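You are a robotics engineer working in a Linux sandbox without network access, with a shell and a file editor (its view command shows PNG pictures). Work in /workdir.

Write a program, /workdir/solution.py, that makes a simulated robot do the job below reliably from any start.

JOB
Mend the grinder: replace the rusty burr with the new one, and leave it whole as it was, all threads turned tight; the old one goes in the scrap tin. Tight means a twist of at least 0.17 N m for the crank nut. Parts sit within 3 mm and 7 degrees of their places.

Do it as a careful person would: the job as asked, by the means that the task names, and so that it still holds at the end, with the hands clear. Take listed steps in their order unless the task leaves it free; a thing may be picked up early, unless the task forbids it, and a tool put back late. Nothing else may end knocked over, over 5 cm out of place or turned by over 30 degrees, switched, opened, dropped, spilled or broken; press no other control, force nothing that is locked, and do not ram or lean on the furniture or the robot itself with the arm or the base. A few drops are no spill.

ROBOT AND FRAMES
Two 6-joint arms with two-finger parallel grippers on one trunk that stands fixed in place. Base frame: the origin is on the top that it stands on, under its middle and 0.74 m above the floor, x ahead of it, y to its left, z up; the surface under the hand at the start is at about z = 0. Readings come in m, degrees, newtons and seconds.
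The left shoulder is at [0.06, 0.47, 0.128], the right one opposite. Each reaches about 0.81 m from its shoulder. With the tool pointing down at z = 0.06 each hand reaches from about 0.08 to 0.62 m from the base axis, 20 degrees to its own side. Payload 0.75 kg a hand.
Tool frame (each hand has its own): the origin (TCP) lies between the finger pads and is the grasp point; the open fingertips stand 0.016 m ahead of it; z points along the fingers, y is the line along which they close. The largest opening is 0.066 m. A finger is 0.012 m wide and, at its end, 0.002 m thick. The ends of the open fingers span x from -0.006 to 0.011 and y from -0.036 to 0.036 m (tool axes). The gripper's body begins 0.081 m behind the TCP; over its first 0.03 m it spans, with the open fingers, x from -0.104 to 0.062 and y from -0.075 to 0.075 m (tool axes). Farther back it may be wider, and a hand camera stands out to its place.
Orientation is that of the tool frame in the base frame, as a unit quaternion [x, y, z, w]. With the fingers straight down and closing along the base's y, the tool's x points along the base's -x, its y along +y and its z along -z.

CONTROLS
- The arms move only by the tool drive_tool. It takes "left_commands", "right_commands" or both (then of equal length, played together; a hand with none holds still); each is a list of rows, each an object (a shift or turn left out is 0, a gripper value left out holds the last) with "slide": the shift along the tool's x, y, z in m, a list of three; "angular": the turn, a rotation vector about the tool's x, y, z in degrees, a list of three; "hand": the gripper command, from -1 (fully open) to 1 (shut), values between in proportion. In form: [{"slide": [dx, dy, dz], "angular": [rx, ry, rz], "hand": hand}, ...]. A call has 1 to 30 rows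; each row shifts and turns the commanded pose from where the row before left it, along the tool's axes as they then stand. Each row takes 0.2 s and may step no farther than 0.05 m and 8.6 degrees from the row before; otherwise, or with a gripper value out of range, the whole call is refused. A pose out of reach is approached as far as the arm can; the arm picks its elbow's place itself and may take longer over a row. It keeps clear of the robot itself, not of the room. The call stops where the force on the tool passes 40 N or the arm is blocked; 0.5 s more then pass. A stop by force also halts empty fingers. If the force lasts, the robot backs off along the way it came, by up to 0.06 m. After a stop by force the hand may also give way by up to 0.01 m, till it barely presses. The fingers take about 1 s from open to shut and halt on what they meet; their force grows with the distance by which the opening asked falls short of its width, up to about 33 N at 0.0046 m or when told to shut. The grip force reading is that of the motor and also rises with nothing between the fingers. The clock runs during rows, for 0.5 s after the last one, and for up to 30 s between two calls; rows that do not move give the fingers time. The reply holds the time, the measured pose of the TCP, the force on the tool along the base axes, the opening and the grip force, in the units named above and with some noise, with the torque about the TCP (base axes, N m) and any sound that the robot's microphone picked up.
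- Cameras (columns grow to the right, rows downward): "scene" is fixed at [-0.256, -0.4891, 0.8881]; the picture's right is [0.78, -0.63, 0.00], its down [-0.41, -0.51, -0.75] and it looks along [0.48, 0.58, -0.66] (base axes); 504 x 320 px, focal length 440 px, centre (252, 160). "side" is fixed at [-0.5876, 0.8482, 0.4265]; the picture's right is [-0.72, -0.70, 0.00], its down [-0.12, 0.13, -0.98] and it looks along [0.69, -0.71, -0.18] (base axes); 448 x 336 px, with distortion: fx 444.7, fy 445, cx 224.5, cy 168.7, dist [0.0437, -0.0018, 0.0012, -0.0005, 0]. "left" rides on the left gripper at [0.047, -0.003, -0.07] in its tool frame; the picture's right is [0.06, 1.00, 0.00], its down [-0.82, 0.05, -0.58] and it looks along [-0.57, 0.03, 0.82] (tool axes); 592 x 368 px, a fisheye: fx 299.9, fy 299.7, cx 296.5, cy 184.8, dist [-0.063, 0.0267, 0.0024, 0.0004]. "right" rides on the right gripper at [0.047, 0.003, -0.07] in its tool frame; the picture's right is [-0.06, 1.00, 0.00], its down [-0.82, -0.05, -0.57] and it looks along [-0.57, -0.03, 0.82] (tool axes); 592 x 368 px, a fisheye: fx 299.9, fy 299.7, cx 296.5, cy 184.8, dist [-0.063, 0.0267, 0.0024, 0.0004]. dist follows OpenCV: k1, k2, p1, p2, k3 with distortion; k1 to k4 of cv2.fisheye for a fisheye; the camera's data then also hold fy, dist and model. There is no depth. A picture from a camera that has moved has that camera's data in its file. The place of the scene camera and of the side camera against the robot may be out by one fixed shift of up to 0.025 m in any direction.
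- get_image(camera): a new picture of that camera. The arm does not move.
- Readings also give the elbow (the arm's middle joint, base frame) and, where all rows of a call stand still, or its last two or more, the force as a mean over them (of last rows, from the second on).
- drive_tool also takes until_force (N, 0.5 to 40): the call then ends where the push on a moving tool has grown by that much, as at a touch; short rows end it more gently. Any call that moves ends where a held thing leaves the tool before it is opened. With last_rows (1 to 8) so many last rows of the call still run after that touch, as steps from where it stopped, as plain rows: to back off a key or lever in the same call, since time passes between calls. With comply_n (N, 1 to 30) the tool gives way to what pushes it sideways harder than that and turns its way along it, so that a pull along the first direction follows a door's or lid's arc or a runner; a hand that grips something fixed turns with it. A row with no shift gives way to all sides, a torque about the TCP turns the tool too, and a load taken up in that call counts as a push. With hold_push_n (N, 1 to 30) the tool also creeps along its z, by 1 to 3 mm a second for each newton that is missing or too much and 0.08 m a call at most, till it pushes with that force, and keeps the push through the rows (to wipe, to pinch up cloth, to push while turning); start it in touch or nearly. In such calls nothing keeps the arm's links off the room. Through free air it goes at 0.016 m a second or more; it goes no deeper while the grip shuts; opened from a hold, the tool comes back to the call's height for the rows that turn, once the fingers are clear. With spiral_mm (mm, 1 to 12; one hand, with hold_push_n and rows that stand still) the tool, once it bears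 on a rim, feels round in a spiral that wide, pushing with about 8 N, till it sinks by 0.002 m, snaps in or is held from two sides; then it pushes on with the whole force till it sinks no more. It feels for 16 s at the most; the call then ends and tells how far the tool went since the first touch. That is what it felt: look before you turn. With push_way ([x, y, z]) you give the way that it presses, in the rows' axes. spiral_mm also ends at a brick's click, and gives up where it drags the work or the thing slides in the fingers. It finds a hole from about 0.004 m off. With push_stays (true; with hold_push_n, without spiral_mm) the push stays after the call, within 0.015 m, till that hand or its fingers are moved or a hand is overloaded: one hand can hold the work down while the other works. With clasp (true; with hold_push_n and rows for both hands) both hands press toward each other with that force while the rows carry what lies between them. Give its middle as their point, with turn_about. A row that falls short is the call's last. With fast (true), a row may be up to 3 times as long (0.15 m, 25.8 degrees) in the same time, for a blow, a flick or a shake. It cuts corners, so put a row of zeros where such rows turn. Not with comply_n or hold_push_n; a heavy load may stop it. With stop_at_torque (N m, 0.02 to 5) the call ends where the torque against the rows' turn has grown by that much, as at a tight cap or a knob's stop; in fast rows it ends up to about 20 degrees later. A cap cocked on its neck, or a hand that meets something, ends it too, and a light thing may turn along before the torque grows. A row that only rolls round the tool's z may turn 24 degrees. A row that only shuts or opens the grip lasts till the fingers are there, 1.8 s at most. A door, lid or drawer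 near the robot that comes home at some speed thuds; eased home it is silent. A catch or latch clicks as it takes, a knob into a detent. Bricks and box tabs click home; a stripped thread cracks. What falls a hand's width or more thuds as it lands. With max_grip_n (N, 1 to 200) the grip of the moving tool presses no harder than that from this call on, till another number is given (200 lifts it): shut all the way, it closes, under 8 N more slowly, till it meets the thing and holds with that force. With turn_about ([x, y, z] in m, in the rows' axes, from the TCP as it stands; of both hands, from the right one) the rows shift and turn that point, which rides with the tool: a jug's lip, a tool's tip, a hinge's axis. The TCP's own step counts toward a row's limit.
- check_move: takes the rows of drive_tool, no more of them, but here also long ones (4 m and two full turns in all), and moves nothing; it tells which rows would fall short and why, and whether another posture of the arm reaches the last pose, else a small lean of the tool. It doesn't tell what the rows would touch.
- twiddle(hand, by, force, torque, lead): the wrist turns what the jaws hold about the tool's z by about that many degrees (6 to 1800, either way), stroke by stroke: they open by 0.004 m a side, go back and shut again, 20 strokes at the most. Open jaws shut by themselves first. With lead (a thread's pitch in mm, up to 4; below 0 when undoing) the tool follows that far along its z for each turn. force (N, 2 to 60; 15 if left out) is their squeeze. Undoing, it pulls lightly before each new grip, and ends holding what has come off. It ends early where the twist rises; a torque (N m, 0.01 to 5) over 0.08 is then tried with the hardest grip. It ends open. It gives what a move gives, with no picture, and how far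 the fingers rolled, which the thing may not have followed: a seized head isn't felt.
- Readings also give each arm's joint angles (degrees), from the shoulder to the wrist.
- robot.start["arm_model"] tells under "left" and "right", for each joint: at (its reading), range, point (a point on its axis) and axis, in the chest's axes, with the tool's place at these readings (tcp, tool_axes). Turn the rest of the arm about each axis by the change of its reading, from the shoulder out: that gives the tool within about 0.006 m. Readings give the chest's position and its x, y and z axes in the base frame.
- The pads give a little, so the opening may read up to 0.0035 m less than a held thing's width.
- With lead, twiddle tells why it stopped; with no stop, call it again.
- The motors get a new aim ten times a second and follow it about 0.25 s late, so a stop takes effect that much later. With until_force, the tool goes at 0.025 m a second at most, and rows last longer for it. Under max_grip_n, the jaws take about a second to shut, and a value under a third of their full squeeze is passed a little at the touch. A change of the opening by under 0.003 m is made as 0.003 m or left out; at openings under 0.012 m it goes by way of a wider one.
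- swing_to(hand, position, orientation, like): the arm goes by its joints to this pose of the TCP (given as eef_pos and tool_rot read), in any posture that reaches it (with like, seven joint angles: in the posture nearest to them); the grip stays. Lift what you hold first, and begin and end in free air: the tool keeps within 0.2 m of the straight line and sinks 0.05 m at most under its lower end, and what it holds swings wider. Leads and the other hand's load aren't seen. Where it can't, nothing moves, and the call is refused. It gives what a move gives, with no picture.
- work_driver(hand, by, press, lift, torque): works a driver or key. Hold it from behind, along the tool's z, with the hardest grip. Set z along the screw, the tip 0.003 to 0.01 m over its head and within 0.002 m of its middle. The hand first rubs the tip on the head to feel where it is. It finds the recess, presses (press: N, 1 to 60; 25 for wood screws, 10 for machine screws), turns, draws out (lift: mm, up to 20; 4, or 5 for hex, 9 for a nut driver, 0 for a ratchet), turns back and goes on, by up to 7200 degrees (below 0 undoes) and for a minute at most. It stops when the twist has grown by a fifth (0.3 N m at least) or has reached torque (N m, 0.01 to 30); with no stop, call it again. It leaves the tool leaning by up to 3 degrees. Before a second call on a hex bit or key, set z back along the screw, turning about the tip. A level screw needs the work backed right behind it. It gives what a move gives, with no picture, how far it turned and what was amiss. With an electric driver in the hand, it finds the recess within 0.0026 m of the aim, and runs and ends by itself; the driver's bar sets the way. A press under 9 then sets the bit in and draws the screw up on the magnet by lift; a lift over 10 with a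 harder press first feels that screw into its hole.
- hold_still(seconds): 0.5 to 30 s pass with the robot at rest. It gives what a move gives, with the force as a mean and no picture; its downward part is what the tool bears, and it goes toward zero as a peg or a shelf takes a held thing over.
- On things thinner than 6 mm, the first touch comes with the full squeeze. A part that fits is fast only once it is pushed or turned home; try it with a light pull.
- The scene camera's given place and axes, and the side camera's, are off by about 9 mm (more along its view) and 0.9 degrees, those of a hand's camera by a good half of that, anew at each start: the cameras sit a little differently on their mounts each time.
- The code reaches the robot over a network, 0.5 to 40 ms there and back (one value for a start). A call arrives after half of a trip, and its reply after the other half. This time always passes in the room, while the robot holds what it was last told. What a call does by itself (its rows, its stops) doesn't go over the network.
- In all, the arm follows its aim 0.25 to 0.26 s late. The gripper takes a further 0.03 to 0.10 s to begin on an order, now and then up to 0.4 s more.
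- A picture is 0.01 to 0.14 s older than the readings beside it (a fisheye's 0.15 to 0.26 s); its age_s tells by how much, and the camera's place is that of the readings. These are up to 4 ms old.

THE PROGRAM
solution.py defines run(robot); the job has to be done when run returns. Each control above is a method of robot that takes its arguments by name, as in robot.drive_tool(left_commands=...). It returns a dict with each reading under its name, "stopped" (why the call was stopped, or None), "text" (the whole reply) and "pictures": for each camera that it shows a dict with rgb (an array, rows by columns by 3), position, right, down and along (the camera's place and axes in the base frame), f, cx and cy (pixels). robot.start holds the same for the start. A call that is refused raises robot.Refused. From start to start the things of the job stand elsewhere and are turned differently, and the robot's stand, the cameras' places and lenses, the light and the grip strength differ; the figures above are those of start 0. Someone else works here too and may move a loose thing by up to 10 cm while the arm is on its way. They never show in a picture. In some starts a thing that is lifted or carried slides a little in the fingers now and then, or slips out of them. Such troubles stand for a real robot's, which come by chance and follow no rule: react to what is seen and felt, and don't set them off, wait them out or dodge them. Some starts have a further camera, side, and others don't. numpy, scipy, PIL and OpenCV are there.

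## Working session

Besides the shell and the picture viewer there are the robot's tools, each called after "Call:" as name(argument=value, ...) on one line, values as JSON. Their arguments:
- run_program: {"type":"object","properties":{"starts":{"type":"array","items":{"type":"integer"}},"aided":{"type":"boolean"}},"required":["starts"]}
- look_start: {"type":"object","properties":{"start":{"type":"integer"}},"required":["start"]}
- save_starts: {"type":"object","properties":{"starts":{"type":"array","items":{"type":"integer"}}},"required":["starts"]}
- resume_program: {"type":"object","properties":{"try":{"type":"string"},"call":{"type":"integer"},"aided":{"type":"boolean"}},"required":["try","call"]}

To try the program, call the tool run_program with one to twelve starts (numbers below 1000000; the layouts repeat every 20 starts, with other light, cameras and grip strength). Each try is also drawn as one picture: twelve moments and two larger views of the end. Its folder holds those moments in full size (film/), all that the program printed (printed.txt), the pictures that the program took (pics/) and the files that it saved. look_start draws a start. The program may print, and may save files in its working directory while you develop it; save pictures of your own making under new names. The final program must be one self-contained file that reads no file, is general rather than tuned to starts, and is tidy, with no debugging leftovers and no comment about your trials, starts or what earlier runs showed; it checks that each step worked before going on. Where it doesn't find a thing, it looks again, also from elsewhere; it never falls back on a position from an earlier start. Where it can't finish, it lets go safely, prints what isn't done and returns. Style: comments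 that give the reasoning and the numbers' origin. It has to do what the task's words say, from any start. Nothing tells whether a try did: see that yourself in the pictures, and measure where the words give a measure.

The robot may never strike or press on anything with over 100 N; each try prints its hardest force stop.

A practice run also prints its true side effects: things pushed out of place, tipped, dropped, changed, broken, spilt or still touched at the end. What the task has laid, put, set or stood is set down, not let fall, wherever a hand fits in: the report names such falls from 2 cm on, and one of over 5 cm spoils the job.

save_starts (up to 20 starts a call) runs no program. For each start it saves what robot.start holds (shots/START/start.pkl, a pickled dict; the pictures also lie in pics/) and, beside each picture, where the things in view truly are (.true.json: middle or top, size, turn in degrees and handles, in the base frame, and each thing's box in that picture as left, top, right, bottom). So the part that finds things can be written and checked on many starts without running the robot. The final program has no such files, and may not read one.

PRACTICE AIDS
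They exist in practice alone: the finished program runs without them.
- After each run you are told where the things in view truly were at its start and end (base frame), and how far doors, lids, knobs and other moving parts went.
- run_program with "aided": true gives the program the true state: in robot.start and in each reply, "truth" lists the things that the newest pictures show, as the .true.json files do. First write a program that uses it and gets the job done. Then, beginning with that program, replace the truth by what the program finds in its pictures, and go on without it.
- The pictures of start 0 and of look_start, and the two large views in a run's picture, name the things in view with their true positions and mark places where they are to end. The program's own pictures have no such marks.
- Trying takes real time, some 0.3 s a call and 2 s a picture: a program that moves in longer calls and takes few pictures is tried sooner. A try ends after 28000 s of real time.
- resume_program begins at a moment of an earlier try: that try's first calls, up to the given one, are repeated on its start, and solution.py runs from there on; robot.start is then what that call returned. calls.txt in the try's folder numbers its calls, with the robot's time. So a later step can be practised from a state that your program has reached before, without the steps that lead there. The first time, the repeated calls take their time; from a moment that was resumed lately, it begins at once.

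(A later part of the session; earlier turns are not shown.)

```bash
cd /workdir && cat src/b_vision.py; cat build.py; cat dev/ed.py; cat dev/brief.sh
```

```text
# ---------------------------------------------------------------- pictures

# Colour of each material as log(r/g), log(g/b) and log brightness, then their spreads, in a
# picture that is balanced on the table top.
COLOURS = {
    "table": ((0.12, 0.29, 5.10), (0.045, 0.07, 0.25)),
    "wood": ((0.41, 0.50, 4.60), (0.09, 0.13, 0.42)),
    "green": ((-0.50, 0.36, 3.75), (0.25, 0.18, 0.55)),
    "brass": ((0.33, 1.40, 4.30), (0.13, 0.40, 0.60)),
    "black": ((0.09, 0.10, 3.75), (0.09, 0.11, 0.42)),
    "red": ((1.35, 0.12, 4.20), (0.35, 0.18, 0.45)),
    "rust": ((0.49, 0.28, 3.95), (0.09, 0.09, 0.45)),
    "steel": ((0.06, 0.08, 5.00), (0.07, 0.09, 0.42)),
}
# Steel takes the colour of what it mirrors, so any edge will do for it.
LOOSE = ("any", "steel")


def sample(image, pixels):
    grid = np.asarray(pixels, np.float32).reshape(len(pixels), -1, 2)
    values = cv2.remap(image, grid[..., 0], grid[..., 1], cv2.INTER_LINEAR,
                       borderMode=cv2.BORDER_REPLICATE)
    return values.reshape(*np.shape(pixels)[:-1], *image.shape[2:])


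class View:
    """One picture with its lens, and for each material how well each pixel matches it."""

    def __init__(self, picture):
        raw = np.asarray(picture["rgb"], np.float32)
        self.height, self.width = raw.shape[:2]
        self.focal = np.array([picture["f"], picture.get("fy", picture["f"])])
        self.centre = np.array([picture["cx"], picture["cy"]])
        self.dist = np.asarray(picture.get("dist", np.zeros(5)), float)
        self.fisheye = picture.get("model") == "fisheye"
        self.T = pose(picture["position"],
                      square_up([picture["right"], picture["down"], picture["along"]]))
        self.rgb = cv2.GaussianBlur(raw, (0, 0), 0.6)
        logs = np.log(self.rgb + 8)
        colour = np.dstack([logs[..., 0] - logs[..., 1], logs[..., 1] - logs[..., 2],
                            np.log(self.rgb.mean(2) + 8)])
        table = np.float32(COLOURS["table"][0])
        on_table = (np.abs(colour - table) < (0.13, 0.14, 0.45)).all(2) & (raw.max(2) < 252)
        if on_table.mean() > 0.04:
            colour -= np.median(colour[on_table], 0) - table
        self.colour = colour
        like = {name: np.exp(-0.5 * (((colour - np.float32(mean)) / np.float32(spread)) ** 2)
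                             .sum(2)) / np.float32(np.prod(spread))
                for name, (mean, spread) in COLOURS.items()}
        total = sum(like.values()) + 0.02
        self.like = {name: value / total for name, value in like.items()}
        self.blurred = {name: cv2.GaussianBlur(like, (0, 0), 1.5) for name, like in self.like.items()}
        self.hidden = np.zeros(raw.shape[:2], np.uint8)

    def project(self, points):
        """Pixels of points given in the camera's frame."""
        X, k = np.asarray(points, float), self.dist
        if self.fisheye:
            r = np.hypot(X[..., 0], X[..., 1]) + 1e-12
            t = np.minimum(np.arctan2(r, X[..., 2]), 1.5)
            t2 = t * t
            bent = t * (1 + t2 * (k[0] + t2 * (k[1] + t2 * (k[2] + t2 * k[3]))))
            return X[..., :2] * (bent / r)[..., None] * self.focal + self.centre
        xy = X[..., :2] / np.maximum(X[..., 2:], 1e-3)
        r2 = np.minimum((xy ** 2).sum(-1, keepdims=True), 2)
        return xy * (1 + r2 * (k[0] + r2 * k[1])) * self.focal + self.centre

    def rays(self, pixels):
        """Unit rays in the camera's frame."""
        xy, k = (np.asarray(pixels, float) - self.centre) / self.focal, self.dist
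        t = r = np.linalg.norm(xy, axis=-1, keepdims=True) + 1e-12
        for _ in range(6):
            t2 = t * t
            higher = t2 * (k[2] + t2 * k[3]) if self.fisheye else 0
            t = r / (1 + t2 * (k[0] + t2 * (k[1] + higher)))
        if not self.fisheye:
            t = np.arctan(t)
        return np.concatenate([xy / r * np.sin(t), np.cos(t)], -1)

    def shows(self, pixels, margin=4):
        inside = ((pixels > margin) & (pixels < (self.width - 1 - margin,
                                                 self.height - 1 - margin))).all(-1)
        return inside & (sample(self.hidden, pixels) == 0)

    def match(self, stuff, points):
        """How much the picture looks like a material at points of the room, and which it shows."""
        pixels = self.project(apply(inv(self.T), points))
        shown = self.shows(pixels)
        return sample(self.like[stuff], pixels) * shown, shown


# ---------------------------------------------------------------- solids and their outlines

class Lathe:
    """A profile of (radius, height) points in mm, swept round an upright axis. rims are the
    points that make an edge. Those of a sharp solid show even against its own material."""

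    def __init__(self, stuff, profile, rims=None, at=(0, 0), sharp=False):
        self.stuff, self.sharp, self.profile = stuff, sharp, np.array(profile, float) * MM
        self.rims = range(len(profile)) if rims is None else rims
        self.at = np.array([*at, 0]) * MM
        self.centre = self.at + self.profile[:, 1].mean() * UP
        self.hull = self.at + np.array([r * toward(a) + z * UP for r, z in self.profile
                                        for a in np.arange(0, 6.2, 0.4 if r > 0.015 else 1)])

    def hit(self, eye, rays):
        o, (dx, dy, dz) = eye - self.at, rays.T
        best = np.full(len(rays), np.inf)
        with np.errstate(divide="ignore", invalid="ignore"):
            for (r0, z0), (r1, z1) in zip(self.profile[:-1], self.profile[1:]):
                if z0 == z1:
                    t = (z0 - o[2]) / dz
                    r = np.hypot(o[0] + t * dx, o[1] + t * dy)
                    best = np.where((t > 0) & (t < best) & ((r - r0) * (r - r1) <= 0), t, best)
                    continue
                slope = (r1 - r0) / (z1 - z0)
                r = r0 + slope * (o[2] - z0)
                a = dx * dx + dy * dy - (slope * dz) ** 2
                b = o[0] * dx + o[1] * dy - r * slope * dz
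                root = np.sqrt(b * b - a * (o[0] ** 2 + o[1] ** 2 - r * r))
                for t in ((-b - root) / a, (-b + root) / a):
                    z = o[2] + t * dz
                    best = np.where((t > 0) & (t < best) & ((z - z0) * (z - z1) <= 0), t, best)
        return best

    def edges(self, eye, step):
        """Points and tangents of the rims, and of the flanks where the sight grazes them."""
        o, points, tangents = eye - self.at, [np.zeros((0, 3))], [np.zeros((0, 3))]
        for r, z in self.profile[list(self.rims)]:
            a = np.linspace(0, 2 * np.pi, max(16, int(2 * np.pi * r / step)), endpoint=False)
            points.append(np.c_[r * np.cos(a), r * np.sin(a), np.full(len(a), z)])
            tangents.append(np.c_[-np.sin(a), np.cos(a), 0 * a])
        for (r0, z0), (r1, z1) in zip(self.profile[:-1], self.profile[1:]):
            if abs(z1 - z0) < 2 * MM:
                continue
            graze = (r0 + (r1 - r0) / (z1 - z0) * (o[2] - z0)) / (math.hypot(*o[:2]) + 1e-9)
            if abs(graze) > 0.98:
                continue
            count = max(1, int(abs(z1 - z0) / step))
            for side in (-1, 1):
                out = toward(math.atan2(o[1], o[0]) + side * math.acos(graze))
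                a, b = r0 * out + z0 * UP, r1 * out + z1 * UP
                points.append(a + np.outer((np.arange(count) + 0.5) / count, b - a))
                tangents.append(np.tile((b - a) / np.linalg.norm(b - a), (count, 1)))
        return np.vstack(points) + self.at, np.vstack(tangents)


class Box:
    """A block between the given x, y and z limits in mm."""

    def __init__(self, stuff, x, y, z, sharp=False):
        self.stuff, self.sharp = stuff, sharp
        self.low, self.high = np.array([x, y, z], float).T * MM
        self.centre = (self.low + self.high) / 2
        self.hull = np.stack(np.meshgrid(*[np.linspace(a, b, 2 + int((b - a) / 0.02)) for a, b
                                           in zip(self.low, self.high)]), -1).reshape(-1, 3)

    def hit(self, eye, rays):
        with np.errstate(divide="ignore", invalid="ignore"):
            a, b = (self.low - eye) / rays, (self.high - eye) / rays
        near, far = np.minimum(a, b).max(1), np.maximum(a, b).min(1)
        return np.where((near <= far) & (near > 0), near, np.inf)

    def edges(self, eye, step):
        points, tangents = [], []
        for i, j, k in ((0, 1, 2), (1, 2, 0), (2, 0, 1)):
            length = self.high[i] - self.low[i]
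            count = int(length / step)
            for a in (self.low, self.high):
                for b in (self.low, self.high):
                    line = np.zeros((count, 3))
                    line[:, i] = self.low[i] + (np.arange(count) + 0.5) / max(count, 1) * length
                    line[:, j], line[:, k] = a[j], b[k]
                    points.append(line)
                    tangents.append(np.tile(np.eye(3)[i], (count, 1)))
        return np.vstack(points), np.vstack(tangents)


def cast(items, rays):
    """Depth and index (-1: none) of the first of the (solid, pose) items that each ray meets."""
    depths = np.array([solid.hit(inv(T)[:3, 3], rays @ T[:3, :3]) for solid, T in items])
    first = depths.min(0)
    return first, np.where(np.isfinite(first), depths.argmin(0), -1)


# Edge points in the camera's frame, their pixels, outward normals and the material within.
Outline = namedtuple("Outline", "points pixels normals stuff")


def normals_of(view, points, tangents):
    pixels = view.project(points)
    along = view.project(points + 1e-4 * tangents) - pixels
    along /= np.linalg.norm(along, axis=1, keepdims=True) + 1e-12
    return pixels, np.c_[along[:, 1], -along[:, 0]]


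def outline(view, solids, T, others=(), spacing=5):
    """Visible edges of solids at pose T where the material changes; others may hide them."""
    eye = inv(T)[:3, 3]
    step = spacing * np.linalg.norm(eye - solids[0].centre) / view.focal[0]
    found = [solid.edges(eye, step) for solid in solids]
    owner = np.concatenate([np.full(len(points), i) for i, (points, _) in enumerate(found)])
    points = apply(T, np.vstack([points for points, _ in found]))
    pixels, normals = normals_of(view, points, np.vstack([t for _, t in found]) @ T[:3, :3].T)
    keep = view.shows(pixels)
    if not keep.any():
        return Outline(*[np.zeros((0, n)) for n in (3, 2, 2)], np.zeros(0, str))
    owner, points, pixels, normals = owner[keep], points[keep], pixels[keep], normals[keep]
    items = [(solid, T) for solid in solids] + list(others)
    depth, index = cast(items, view.rays(np.vstack([pixels, pixels + normals, pixels - normals])))
    depth, (_, ahead, behind) = depth[:len(pixels)], np.split(index, 3)
    flip = (ahead == owner) & (behind != owner)
    normals[flip] *= -1
    inner, outer = np.where(flip, ahead, behind), np.where(flip, behind, ahead)
    stuff = np.array([solid.stuff for solid, _ in items] + ["none"])
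    covered = np.linalg.norm(points, axis=1) - depth
    border = ((covered < 4 * MM) & (inner == owner) & (stuff[inner] != stuff[outer])
              & (stuff[inner] != "mirror"))
    crease = (covered < MM) & np.array([solid.sharp for solid in solids])[owner]
    keep = np.r_[np.flatnonzero(border), np.flatnonzero(crease)]
    # Edges that are seen one upon another count once.
    keep = keep[np.unique(pixels[keep] // 3 @ (1, 1000), return_index=True)[1]]
    return Outline(points[keep], pixels[keep], normals[keep],
                   np.where(border, stuff[inner], "any")[keep])


# ---------------------------------------------------------------- fitting outlines to a picture

def find_edges(view, edge, reach):
    """How far along each normal the material ends (pixels), and how sure that is (0 to 1)."""
    s = np.arange(-reach - 2, reach + 2.01, 0.5)
    across = np.c_[-edge.normals[:, 1], edge.normals[:, 0]]
    grid = (edge.pixels[:, None, None] + s[None, :, None, None] * edge.normals[:, None, None]
            + np.array([-1, 0, 1])[None, None, :, None] * across[:, None, None])
    rgb = sample(view.rgb, grid).mean(2)
    like = np.zeros(rgb.shape[:2])
    for stuff in set(edge.stuff):
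        mine = edge.stuff == stuff
        like[mine] = -s / 8 if stuff in LOOSE else sample(view.like[stuff], grid[mine]).mean(2)
    change = np.linalg.norm(rgb[:, 2:] - rgb[:, :-2], axis=2)[:, 2:-2]
    inner, s = change[:, 1:-1], s[4:-4]
    contrast = inner / (rgb.mean(2)[:, 4:-4] + 20)
    score = (((inner >= change[:, :-2]) & (inner > change[:, 2:]))
             * np.clip(like[:, :-8] - like[:, 8:], 0, 1) * np.minimum(contrast / 0.12, 1)
             * (1 + 0.3 * np.minimum(contrast, 1)) * (1 - 0.3 * (s / reach) ** 2))
    rows, best = np.arange(len(score)), score.argmax(1)
    a, b, c = (change[rows, best + i] for i in range(3))
    score = score[rows, best]
    return (s[best] + np.clip(0.25 * (a - c) / np.minimum(a - 2 * b + c, -1e-6), -0.5, 0.5),
            np.minimum(score / 0.5, 1) * (score > 0.12))


def best_shift(view, edge, reach):
    """The shift in pixels that lays an outline best over its materials, and how well it lies."""
    steps = np.linspace(-reach, reach, 2 * int(reach / 2.5) + 1) * (reach >= 2.5)
    shifts = np.stack(np.meshgrid(steps, steps), -1).reshape(-1, 2)
    total = np.zeros(len(shifts))
    for stuff in set(edge.stuff) - {"any"}:
        mine = np.flatnonzero(edge.stuff == stuff)
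        some, like = mine[::max(1, len(mine) // 60)], view.blurred[stuff]
        at, out = edge.pixels[some][:, None] + shifts, 3 * edge.normals[some][:, None]
        total += len(mine) ** 0.5 * (sample(like, at - out) - sample(like, at + out)).mean(0)
    return shifts[total.argmax()], total.max()


# A fitted pose, its information matrix (shift and turn of the frame that was fitted), the share of
# the outline that the picture bears out, the number of such points, and whether that is proof.
Fit = namedtuple("Fit", "T info share count sure")
NO_FIT = Fit(np.eye(4), np.zeros((6, 6)), 0.0, 0, False)


def fit(view, outline_at, guess, spread, about, shift=0, reaches=(9, 6, 4, 3, 2, 2)):
    """Moves a pose (in the camera's frame) till its outline lies on the picture's edges.

    spread is how far the guess is trusted, as shifts and turns of the frame "about" that rides
    on the thing; with shift, the outline is first sought that many pixels round the guess.
    """
    start = T = guess @ about
    prior = np.diag(1 / np.square(spread))
    for reach in ([None] if shift else []) + list(reaches):
        edge = outline_at(T @ inv(about))
        if len(edge.pixels) < 12:
            return NO_FIT
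        slope = np.stack([((view.project(edge.points + 1e-5 * axis) - edge.pixels)
                           * edge.normals).sum(1) / 1e-5 for axis in T[:3, :3].T], 1)
        J = np.c_[slope, np.cross(apply(inv(T), edge.points), slope)]
        if reach is None:
            off, sure, reach = edge.normals @ best_shift(view, edge, shift)[0], 1.0, 1000
        else:
            off, sure = find_edges(view, edge, reach)
        back, step = gap(np.eye(4), inv(T) @ start), np.zeros(6)
        for _ in range(5):
            # Neighbouring points share their errors, so each counts as good to one pixel.
            weight = sure / (1 + ((off - J @ step) / max(0.5, reach / 4)) ** 2)
            info = J.T @ (J * weight[:, None])
            step = np.linalg.solve(info + prior, J.T @ (weight * off) + prior @ back)
        T = T @ moved(np.eye(4), step)
    good = (sure > 0) & (np.abs(off - J @ step) < 1.2)
    # Where any edge will do, print and clutter bear out more of a short outline by chance.
    chance = 0.55 + 0.17 * np.isin(edge.stuff, LOOSE).mean() * min(1, 140 / len(good))
    return Fit(T @ inv(about), info, good.mean(), int(good.sum()),
               good.mean() > chance and good.sum() >= 16)
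"""python3 build.py dev [run step] | final"""
import sys,glob,re
src=''.join(open(f).read() for f in sorted(glob.glob('/workdir/src/*.py')))
if sys.argv[1]=='dev':
    src=open('/workdir/dev/debug.py').read()+''.join(l for l in src.splitlines(True) if not l.rstrip().endswith('#F'))
    if len(sys.argv)>2: src=src.replace('RESUME = None',f'RESUME = ({sys.argv[2]!r},{int(sys.argv[3])})')
else:
    src=''.join(l for l in src.splitlines(True) if not l.rstrip().endswith('#D')).replace('  #F\n','\n')
compile(src,'solution.py','exec')
open('/workdir/solution.py','w').write(src); print(len(src.splitlines()),'lines')
def sub(path, old, new, count=1):
    path='/workdir/src/'+path
    s=open(path).read(); assert old in s, (path, old); open(path,'w').write(s.replace(old,new,count))
def between(path, a, b, new):
    path='/workdir/src/'+path
    s=open(path).read(); i=s.index(a); j=s.index(b,i+1) if b else len(s); open(path,'w').write(s[:i]+new+s[j:])
A,B,C,D,E,F,G='a_base.py','b_vision.py','c_model.py','d_hand.py','e_room.py','f_scene.py','g_job.py'
#!/bin/bash
# brief.sh NNN : one summary block per start
for d in /workdir/runs/$1_*; do echo "== $(basename $d) $(tail -1 $d/out.txt | cut -c1-60) pecks $(grep -c ' peck ' $d/out.txt) asbefore $(grep -c 'as before' $d/out.txt)"; grep -E "SETBACK|STOPPED|not tight|not weighed" $d/out.txt | cut -c1-150; done
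```

```bash
cd /workdir && ls runs | tail -15; for s in 44 50; do echo == $s; awk '/===== take the crank nut off/{p=1} /===== take the crank off/{p=0} p' runs/031_start$s/out.txt | grep -E "pull|bite|stroke|SETBACK|mounted|plan" | cut -c1-150 | head -90; done
```

```text
030_start32
030_start37
030_start38
031_start39
031_start40
031_start41
031_start42
031_start43
031_start44
031_start45
031_start46
031_start47
031_start48
031_start49
031_start50
== 44
[33 p10 56s] plan crank nut table left 3.46 turn -75 lean 0 table 0
[54 p13 93s]   bite at 0.0 [ -0.59   0.46 197.98] 0.0231
[55 p13 95s]   stroke -7 17 -0.14 0.0231
[56 p13 98s]   stroke 17 160 -0.12 0.0231
[62 p13 107s]   bite at 0.4 [  0.41  -1.37 198.68] 0.0234
[63 p13 116s]   stroke -160 160 -0.09 0.0234
[69 p13 124s]   bite at 1.3 [ -0.29  -0.43 199.98] 0.0237
[70 p13 132s]   stroke -160 160 -0.11 0.0237
[76 p13 142s]   bite at 2.2 [ -0.09  -0.44 199.76] 0.0231
[77 p13 148s]   stroke -160 159 -0.16 0.0231
[83 p13 157s]   bite at 3.1 [ -0.55   0.15 200.38] 0.0237
[84 p13 164s]   stroke -160 159 -0.11 0.0237
[90 p13 172s]   bite at 3.9 [ -0.9    0.37 202.86] 0.0234
[91 p13 181s]   stroke -160 159 -0.07 0.0234
[97 p13 190s]   bite at 4.8 [ -0.2   -0.41 202.66] 0.0234
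[98 p13 197s]   stroke -160 159 -0.1 0.0234
[105 p13 206s]   bite at 5.7 [  0.69  -1.23 204.16] 0.0237
[106 p13 212s]   stroke -160 159 -0.12 0.0237
[107 p13 214s]   pull 0.02028056045377813 [-6.  15.4 -6.6]
[113 p13 222s]   bite at 6.0 [  0.23  -0.57 205.94] 0.0234
[114 p13 233s]   stroke -160 159 -0.11 0.0234
[115 p13 234s]   pull 0.3886206845289397 [-2.5  9.7 -4.1]
[122 p13 244s]   bite at 6.0 [ -0.45  -0.12 206.87] 0.0237
[124 p13 245s]   stroke -160 -154 -0.01 0.0237
[125 p13 247s]   pull -0.04930732477609334 [-6.9 18.8 -0.8]
[132 p13 255s]   bite at 6.0 [ -0.84   0.28 207.81] 0.0234
[133 p13 257s]   stroke -1 23 -0.5 0.0237
[135 p13 260s] SETBACK the left arm stopped in row 8 (left hand): the held thing left the tool; the commanded pose is now the measured one
[141 p14 270s]   mounted crank nut [-0.49 -0.23  6.26 -0.5  -0.93  0.  ] 0.96 at [243.6  -0.5 194.3] yaw 0.9 tilt 1.1 | truth@141 [245.   0. 195.] yaw
[144 p15 274s]   mounted crank nut [-0.24 -0.19  5.71 -0.59 -0.71  0.  ] 0.96 at [243.9  -0.5 193.7] yaw 0.9 tilt 0.9 | truth@144 [245.   0. 195.] yaw
[147 p16 279s]   mounted crank nut [ 0.05 -0.05  6.5  -1.01  0.28  0.  ] 0.98 at [244.3  -0.3 194.5] yaw 0.9 tilt 1.0 | truth@147 [245.   0. 195.] yaw
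[147 p16 279s] plan crank nut table right 3.54 turn 75 lean 0 table 0
[167 p19 312s]   bite at 6.0 [  0.93   1.78 205.73] 0.0237
[168 p19 314s]   stroke 5 28 -0.51 0.0234
[169 p19 318s]   stroke 28 159 -0.43 0.0111
[171 p19 319s] SETBACK the right arm stopped in row 3 (right hand): the force on the tool passed its limit at 44 N (the readings are from after the st
[181 p21 341s]   mounted crank nut [-0.24 -0.47  7.6   0.16 -0.86  0.  ] 0.89 at [243.8  -0.8 195.6] yaw 0.9 tilt 0.9 | truth@181 [245.   0. 194.] yaw
[185 p22 349s]   mounted crank nut [-0.11 -0.03  7.21 -0.85 -0.34  0.  ] 0.84 at [244.   -0.3 195.2] yaw 0.9 tilt 0.9 | truth@185 [245.   0. 194.] yaw
[185 p22 349s] plan crank nut table left 3.79 turn -60 lean 0 table 0
[203 p25 379s]   bite at 6.0 [ -0.43  -0.63 204.62] 0.0234
[204 p25 380s]   stroke 8 32 -0.1 0.0234
[205 p25 384s]   stroke 32 159 -0.06 0.0234
[206 p25 385s]   pull 3.8443054938245846 [-4.8 14.6 -6.6]
[213 p25 394s]   bite at 6.0 [ -0.31   0.27 207.46] 0.0234
[214 p25 403s]   stroke -160 160 -0.09 0.0234
[215 p25 405s]   pull 3.4400502671207143 [-5.6 12.9 -6.9]
[223 p25 414s]   bite at 6.0 [ -0.9    0.52 208.78] 0.0237
[225 p25 416s]   stroke -160 -154 0.04 0.0237
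[226 p25 417s]   pull -0.09402925872792345 [-6.9 18.2 -3.6]
[232 p25 424s]   bite at 6.0 [ -0.56   0.08 208.72] 0.0237
[233 p25 426s]   stroke 0 23 -0.5 0.0234
[235 p25 429s] SETBACK the left arm stopped in row 8 (left hand): the held thing left the tool; the commanded pose is now the measured one
[241 p26 440s]   mounted crank nut [-0.41 -0.21  6.28 -0.11 -0.83  0.  ] 1.0 at [243.7  -0.6 194.3] yaw 0.9 tilt 0.8 | truth@241 [245.   0. 194.] yaw 
[244 p27 443s]   mounted crank nut [-0.31 -0.25  5.72 -0.58 -0.72  0.  ] 0.95 at [243.8  -0.5 193.7] yaw 0.9 tilt 0.9 | truth@244 [245.   0. 194.] yaw
[247 p28 448s]   mounted crank nut [-0.49  0.23  7.05 -1.17 -0.46  0.  ] 0.93 at [243.6   0.  195.1] yaw 0.9 tilt 1.3 | truth@247 [245.   0. 194.] yaw
[247 p28 448s] plan crank nut table right 3.93 turn 60 lean 0 table 0
[269 p31 483s]   bite at 6.0 [  1.42   2.24 205.75] 0.0234
[270 p31 485s]   stroke -10 13 -0.1 0.0234
[271 p31 489s]   stroke 13 160 -0.04 0.0234
[272 p31 490s]   pull 9.138858699840547 [ -5.7 -11.   -6.2]
== 50
[34 p10 62s] plan crank nut table right 3.4 turn 75 lean 0 table 0
[51 p13 95s]   bite at 0.0 [ -0.05  -0.35 199.33] 0.0232
[52 p13 97s]   stroke 3 27 -0.15 0.0232
[53 p13 101s]   stroke 27 160 -0.11 0.0232
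[57 p13 107s]   bite at 0.4 [  0.04   0.57 197.87] 0.0239
[58 p13 116s]   stroke -160 160 -0.12 0.0236
[64 p13 124s]   bite at 1.3 [  0.08   0.24 197.53] 0.0236
[65 p13 130s]   stroke -160 159 -0.09 0.0236
[71 p13 138s]   bite at 2.1 [ -0.21   1.18 203.47] 0.0232
[72 p13 145s]   stroke -160 160 -0.13 0.0232
[78 p13 153s]   bite at 3.0 [ -0.09  -1.2  200.41] 0.0236
[79 p13 162s]   stroke -160 159 -0.04 0.0236
[86 p13 171s]   bite at 3.9 [ -0.11  -0.01 206.18] 0.0236
[87 p13 177s]   stroke -160 160 -0.08 0.0232
[92 p13 184s]   bite at 4.8 [ -0.2   -0.19 203.89] 0.0236
[93 p13 193s]   stroke -160 159 -0.11 0.0236
[97 p13 200s]   bite at 5.7 [ -0.05   0.41 203.22] 0.0236
[98 p13 207s]   stroke -160 159 -0.11 0.0236
[99 p13 209s]   pull 3.894777363989632 [ -5.6 -12.1  -4.9]
[105 p13 217s]   bite at 6.0 [ -0.08  -0.45 206.48] 0.0232
[106 p13 223s]   stroke -160 160 -0.05 0.0232
[107 p13 225s]   pull 3.7545642007482396 [ -5.3 -13.1  -5.8]
[114 p13 234s]   bite at 6.0 [ -0.31  -0.31 204.59] 0.0239
[115 p13 240s]   stroke -160 160 -0.05 0.0239
[116 p13 242s]   pull 3.7852178097999567 [ -5.8 -10.7  -4.4]
[123 p13 251s]   bite at 6.0 [ -0.53  -0.01 207.26] 0.0236
[124 p13 257s]   stroke -160 159 -0.09 0.0236
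[125 p13 258s]   pull 2.9546384849094833 [ -5.6 -11.8  -6. ]
[130 p13 266s]   bite at 6.0 [ -0.11   0.86 207.08] 0.0236
[131 p13 274s]   stroke -160 160 -0.08 0.0236
[132 p13 276s]   pull 3.9149030356078196 [ -5.5 -12.8  -6. ]
[139 p13 285s]   bite at 6.0 [  0.01   0.57 207.22] 0.0239
[140 p13 292s]   stroke -160 159 -0.09 0.0239
[141 p13 293s]   pull 2.8229027003958684 [-1.1 -0.6  0.3]
[148 p13 302s]   bite at 6.0 [  0.01   0.24 206.86] 0.0232
[150 p13 304s]   stroke -160 -155 0.03 0.0236
[151 p13 305s]   pull 0.00974656443655797 [ -6.  -14.4  -1.9]
[151 p13 305s] SETBACK the nut does not come off
[157 p14 315s]   mounted crank nut [ 0.    0.2   5.74  0.09 -1.09  0.  ] 0.97 at [236.8  -0.7 193.7] yaw 0.4 tilt 1.1 | truth@157 [245.   0. 194.] yaw
[161 p15 324s]   mounted crank nut [-0.05 -0.06  7.42  0.01  1.    0.  ] 0.58 at [237.   -0.9 195.4] yaw 0.4 tilt 1.0 | truth@161 [245.   0. 194.] yaw
[165 p16 332s]   mounted crank nut [-0.   -0.11  6.99  0.15 -0.33  0.  ] 0.85 at [236.9  -1.  195. ] yaw 0.4 tilt 0.4 | truth@165 [245.   0. 194.] yaw
[165 p16 332s] plan crank nut table left 3.43 turn -75 lean 0 table 0
[183 p19 362s]   bite at 6.0 [ -0.1    0.02 206.23] 0.0239
[184 p19 363s]   stroke -8 14 -0.5 0.0232
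[186 p19 367s] SETBACK the left arm stopped in row 8 (left hand): the held thing left the tool; the commanded pose is now the measured one
[192 p20 377s]   mounted crank nut [-0.6  -0.18  6.16 -0.71 -0.8   0.  ] 0.98 at [236.2  -1.  194.2] yaw 0.4 tilt 1.1 | truth@192 [245.   0. 195.] yaw
[195 p21 380s]   mounted crank nut [-0.11 -0.03  6.88  0.13 -0.19  0.  ] 0.63 at [236.8  -0.9 194.9] yaw 0.4 tilt 0.2 | truth@195 [245.   0. 195.] yaw
[198 p22 386s]   mounted crank nut [ 0.11 -0.01  6.54 -0.8   0.51  0.  ] 0.96 at [237.1  -0.8 194.5] yaw 0.4 tilt 1.0 | truth@198 [245.   0. 195.] yaw
[198 p22 386s] plan crank nut table left 3.79 turn -60 lean 0 table 0
[217 p25 410s]   bite at 6.0 [ -0.38   0.56 206.84] 0.0232
[218 p25 412s]   stroke 7 30 -0.28 0.0232
[220 p25 414s] SETBACK the left arm stopped in row 5 (left hand): the force on the tool passed its limit at 40 N (the readings are from after the stop
[226 p26 423s]   mounted crank nut [-0.35 -0.1   6.53 -0.4  -0.83  0.  ] 0.95 at [236.5  -0.9 194.5] yaw 0.4 tilt 0.9 | truth@226 [245.   0. 195.] yaw
[229 p27 427s]   mounted crank nut [-0.18 -0.08  6.91 -0.31 -0.26  0.  ] 0.62 at [236.7  -0.9 194.9] yaw 0.4 tilt 0.4 | truth@229 [245.   0. 195.] yaw
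[232 p28 432s]   mounted crank nut [ 0.16  0.03  6.58 -0.58  0.44  0.  ] 0.98 at [237.1  -0.8 194.6] yaw 0.4 tilt 0.7 | truth@232 [245.   0. 195.] yaw
[232 p28 432s] plan crank nut table right 3.85 turn 60 lean 0 table 0
[255 p31 467s]   bite at 6.0 [  0.07   0.21 205.04] 0.0232
[256 p31 469s]   stroke -11 12 -0.28 0.0232
[258 p31 472s] SETBACK the right arm stopped in row 7 (right hand): the held thing left the tool; the commanded pose is now the measured one
[265 p32 484s]   mounted crank nut [-0.    0.14  5.65  0.29 -0.72  0.  ] 0.83 at [236.8  -0.8 193.6] yaw 0.4 tilt 0.8 | truth@265 [245.   0. 195.] yaw
[269 p33 493s]   mounted crank nut [-0.19 -0.42  7.37 -0.18 -0.51  0.  ] 0.92 at [236.7  -1.3 195.4] yaw 0.4 tilt 0.5 | truth@269 [245.   0. 195.] yaw
[272 p34 500s]   mounted crank nut [-0.04  0.11  5.79  0.6  -0.56  0.  ] 0.95 at [236.8  -0.8 193.8] yaw 0.4 tilt 0.8 | truth@272 [245.   0. 195.] yaw
[272 p34 500s] plan crank nut table right 4.16 turn 90 lean 0 table 0
[288 p37 523s]   bite at 5.8 [ -0.56  -0.12 203.92] 0.0236
[289 p37 525s]   stroke 18 42 -0.05 0.0236
[290 p37 528s]   stroke 42 160 -0.1 0.0236
[291 p37 529s]   pull 9.92662750607251 [ -4.  -11.8  -6.2]
```

```bash
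cd /workdir && grep -h " pull " runs/03*/out.txt | cut -c1-100 | head -80; cat dev/debug.py
```

```text
[101 p13 204s]   pull 9.842866472990263 [-1.8  4.2 -4.3]
[93 p13 210s]   pull 6.824920560528275 [ -3.6 -10.6  -3.9]
[95 p13 207s]   pull 7.822898575588377 [-5.5 10.6 -5.7]
[98 p13 221s]   pull 12.15976163172286 [ -6.5 -12.2  -5.5]
[100 p13 218s]   pull 8.0043319292685 [ -6.5 -10.9  -5. ]
[91 p13 188s]   pull 11.388572567815364 [-3.6  4.9 -4.1]
[95 p13 218s]   pull 9.756924388677756 [ -4.1 -13.1  -5.1]
[94 p13 202s]   pull 10.07264050692583 [-2.7  5.4 -3.7]
[94 p13 198s]   pull 7.846766824018664 [-2.7  5.8 -4.2]
[598 p69 943s]   pull 0.08985144188000671 [ -1.2   5.8 -14.8]
[605 p69 960s]   pull 7.902532690247238 [-0.3  3.3 -4.4]
[92 p13 204s]   pull 7.9665966114086935 [-1.6 -7.3 -3.7]
[91 p13 202s]   pull 7.149731501116668 [ 0.2  1.3 -3.9]
[107 p13 214s]   pull 0.02028056045377813 [-6.  15.4 -6.6]
[115 p13 234s]   pull 0.3886206845289397 [-2.5  9.7 -4.1]
[125 p13 247s]   pull -0.04930732477609334 [-6.9 18.8 -0.8]
[206 p25 385s]   pull 3.8443054938245846 [-4.8 14.6 -6.6]
[215 p25 405s]   pull 3.4400502671207143 [-5.6 12.9 -6.9]
[226 p25 417s]   pull -0.09402925872792345 [-6.9 18.2 -3.6]
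[272 p31 490s]   pull 9.138858699840547 [ -5.7 -11.   -6.2]
[96 p13 210s]   pull 6.183392766054007 [-6.8 10.3 -5. ]
[94 p13 199s]   pull 10.021331163501234 [-0.4  1.8 -4. ]
[92 p13 213s]   pull 9.152720459158909 [-4.5 -9.  -4.9]
[95 p13 200s]   pull 10.801813227198837 [-3.   5.6 -3.9]
[104 p13 224s]   pull 4.320719075630391 [-5.1 13.5 -6.8]
[99 p13 209s]   pull 3.894777363989632 [ -5.6 -12.1  -4.9]
[107 p13 225s]   pull 3.7545642007482396 [ -5.3 -13.1  -5.8]
[116 p13 242s]   pull 3.7852178097999567 [ -5.8 -10.7  -4.4]
[125 p13 258s]   pull 2.9546384849094833 [ -5.6 -11.8  -6. ]
[132 p13 276s]   pull 3.9149030356078196 [ -5.5 -12.8  -6. ]
[141 p13 293s]   pull 2.8229027003958684 [-1.1 -0.6  0.3]
[151 p13 305s]   pull 0.00974656443655797 [ -6.  -14.4  -1.9]
[291 p37 529s]   pull 9.92662750607251 [ -4.  -11.8  -6.2]
# ---- development helpers, prepended to the development build only
import pickle, os, sys, time, json
import numpy as np
np.set_printoptions(suppress=True, precision=2, linewidth=220)
RESUME = None
class Rec:
    def __init__(s, robot):
        s.robot=robot; s.start=robot.start; s.Refused=robot.Refused; s.n=0; s.f=open('out.txt','w'); s.last=robot.start
        s.truth={}; s.log=open('log.pkl','wb'); s.pics=0; s.fits=open('fits.pkl','wb'); s.t0=time.time()
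        s.keep('start',{},robot.start)
    def keep(s,n,k,r):
        for t in r.get('truth') or []:
            if 'centre' in t or 'top' in t: s.truth[t['name']]=dict(t,call=s.n)
        if 't' in r: s.last=r
        pickle.dump((n,k,r),s.log); s.log.flush()
    def __getattr__(s,n):
        def f(**k):
            r=getattr(s.robot,n)(**k); s.n+=1
            if n=='get_image': s.pics+=1
            s.keep(n,k,r)
            if r.get('stopped'): say('  stopped:',r['stopped'][:110])
            for l in r.get('text','').split('\n'):
                if 'sound' in l.lower() or 'heard' in l.lower(): say('  ',l[:150])
            return r
        return f
REC=None
def recorded(robot):
    global REC
    REC=Rec(robot); return REC
def say(*a):
    if REC is None: print(*a)
    else: print(f'[{REC.n} p{REC.pics} {REC.last.get("t",0):.0f}s]',*a,file=REC.f,flush=True)
def mmdeg(g): return np.r_[g[:3]*1000,g[3:]/DEG]
NAMES={'grinder':'grinder hopper','crank':'grinder crank','hopper':'grinder hopper'}
def versus(thing,hand=None):
    T=thing.T if hand is None else hand.T@hand.held
    m=(T@thing.middle)[:3,3]
    s=f'at {np.round(m*1000,1)} yaw {yaw_of(T)/DEG:.1f} tilt {tilt_of(T)/DEG:.1f}'
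    t=REC and REC.truth.get(NAMES.get(thing.name,thing.name))
    if t: s+=f' | truth@{t["call"]} {np.array(t.get("centre",t.get("top")))*1000} yaw {t.get("yaw",0)+90} tilt {t.get("tilt")}'
    return s
def trace(view,thing,solids,hiding,guess,found):
    if REC is None: return
    if not hasattr(view,'n'): view.n=REC.pics
    e=outline(view,solids,found.T,hiding,4) if found.count else outline(view,solids,inv(view.T)@guess,hiding,4)
    g=np.zeros(0,bool)
    if len(e.pixels):
        off,sure=find_edges(view,e,2); g=(sure>0)&(np.abs(off)<1.2)
    pickle.dump(dict(pic=view.n,call=REC.n,name=thing.name,px=e.pixels,good=g,share=found.share,count=found.count,T=found.T,guess=inv(view.T)@guess,cam=view.T),REC.fits); REC.fits.flush()
def checkpoint(job,k):
    class P(pickle.Pickler):
        def persistent_id(p,o):
            if o is REC: return 'robot'
            if isinstance(o,type) and globals().get(o.__name__) is o: return 'class:'+o.__name__
    P(open(f'ck{k}.pkl','wb')).dump((REC.n,job)); say('checkpoint',k,'call',REC.n)
def resumed(make):
    if not RESUME: return make(),0
    class U(pickle.Unpickler):
        def persistent_load(p,i): return REC if i=='robot' else globals()[i[6:]]
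    REC.n,old=U(open(f'/workdir/runs/{RESUME[0]}/ck{RESUME[1]}.pkl','rb')).load()
    for a,b in zip(old.everything,[body(),tin(),nut(),crank(),hopper(),burr("rusty burr", "rust", "rust"), burr("new burr", "steel", "mirror")]):
        T,seen=a.T,a.seen; a.__dict__.update(b.__dict__); a.T,a.seen=T,seen
    return old,RESUME[1]
```

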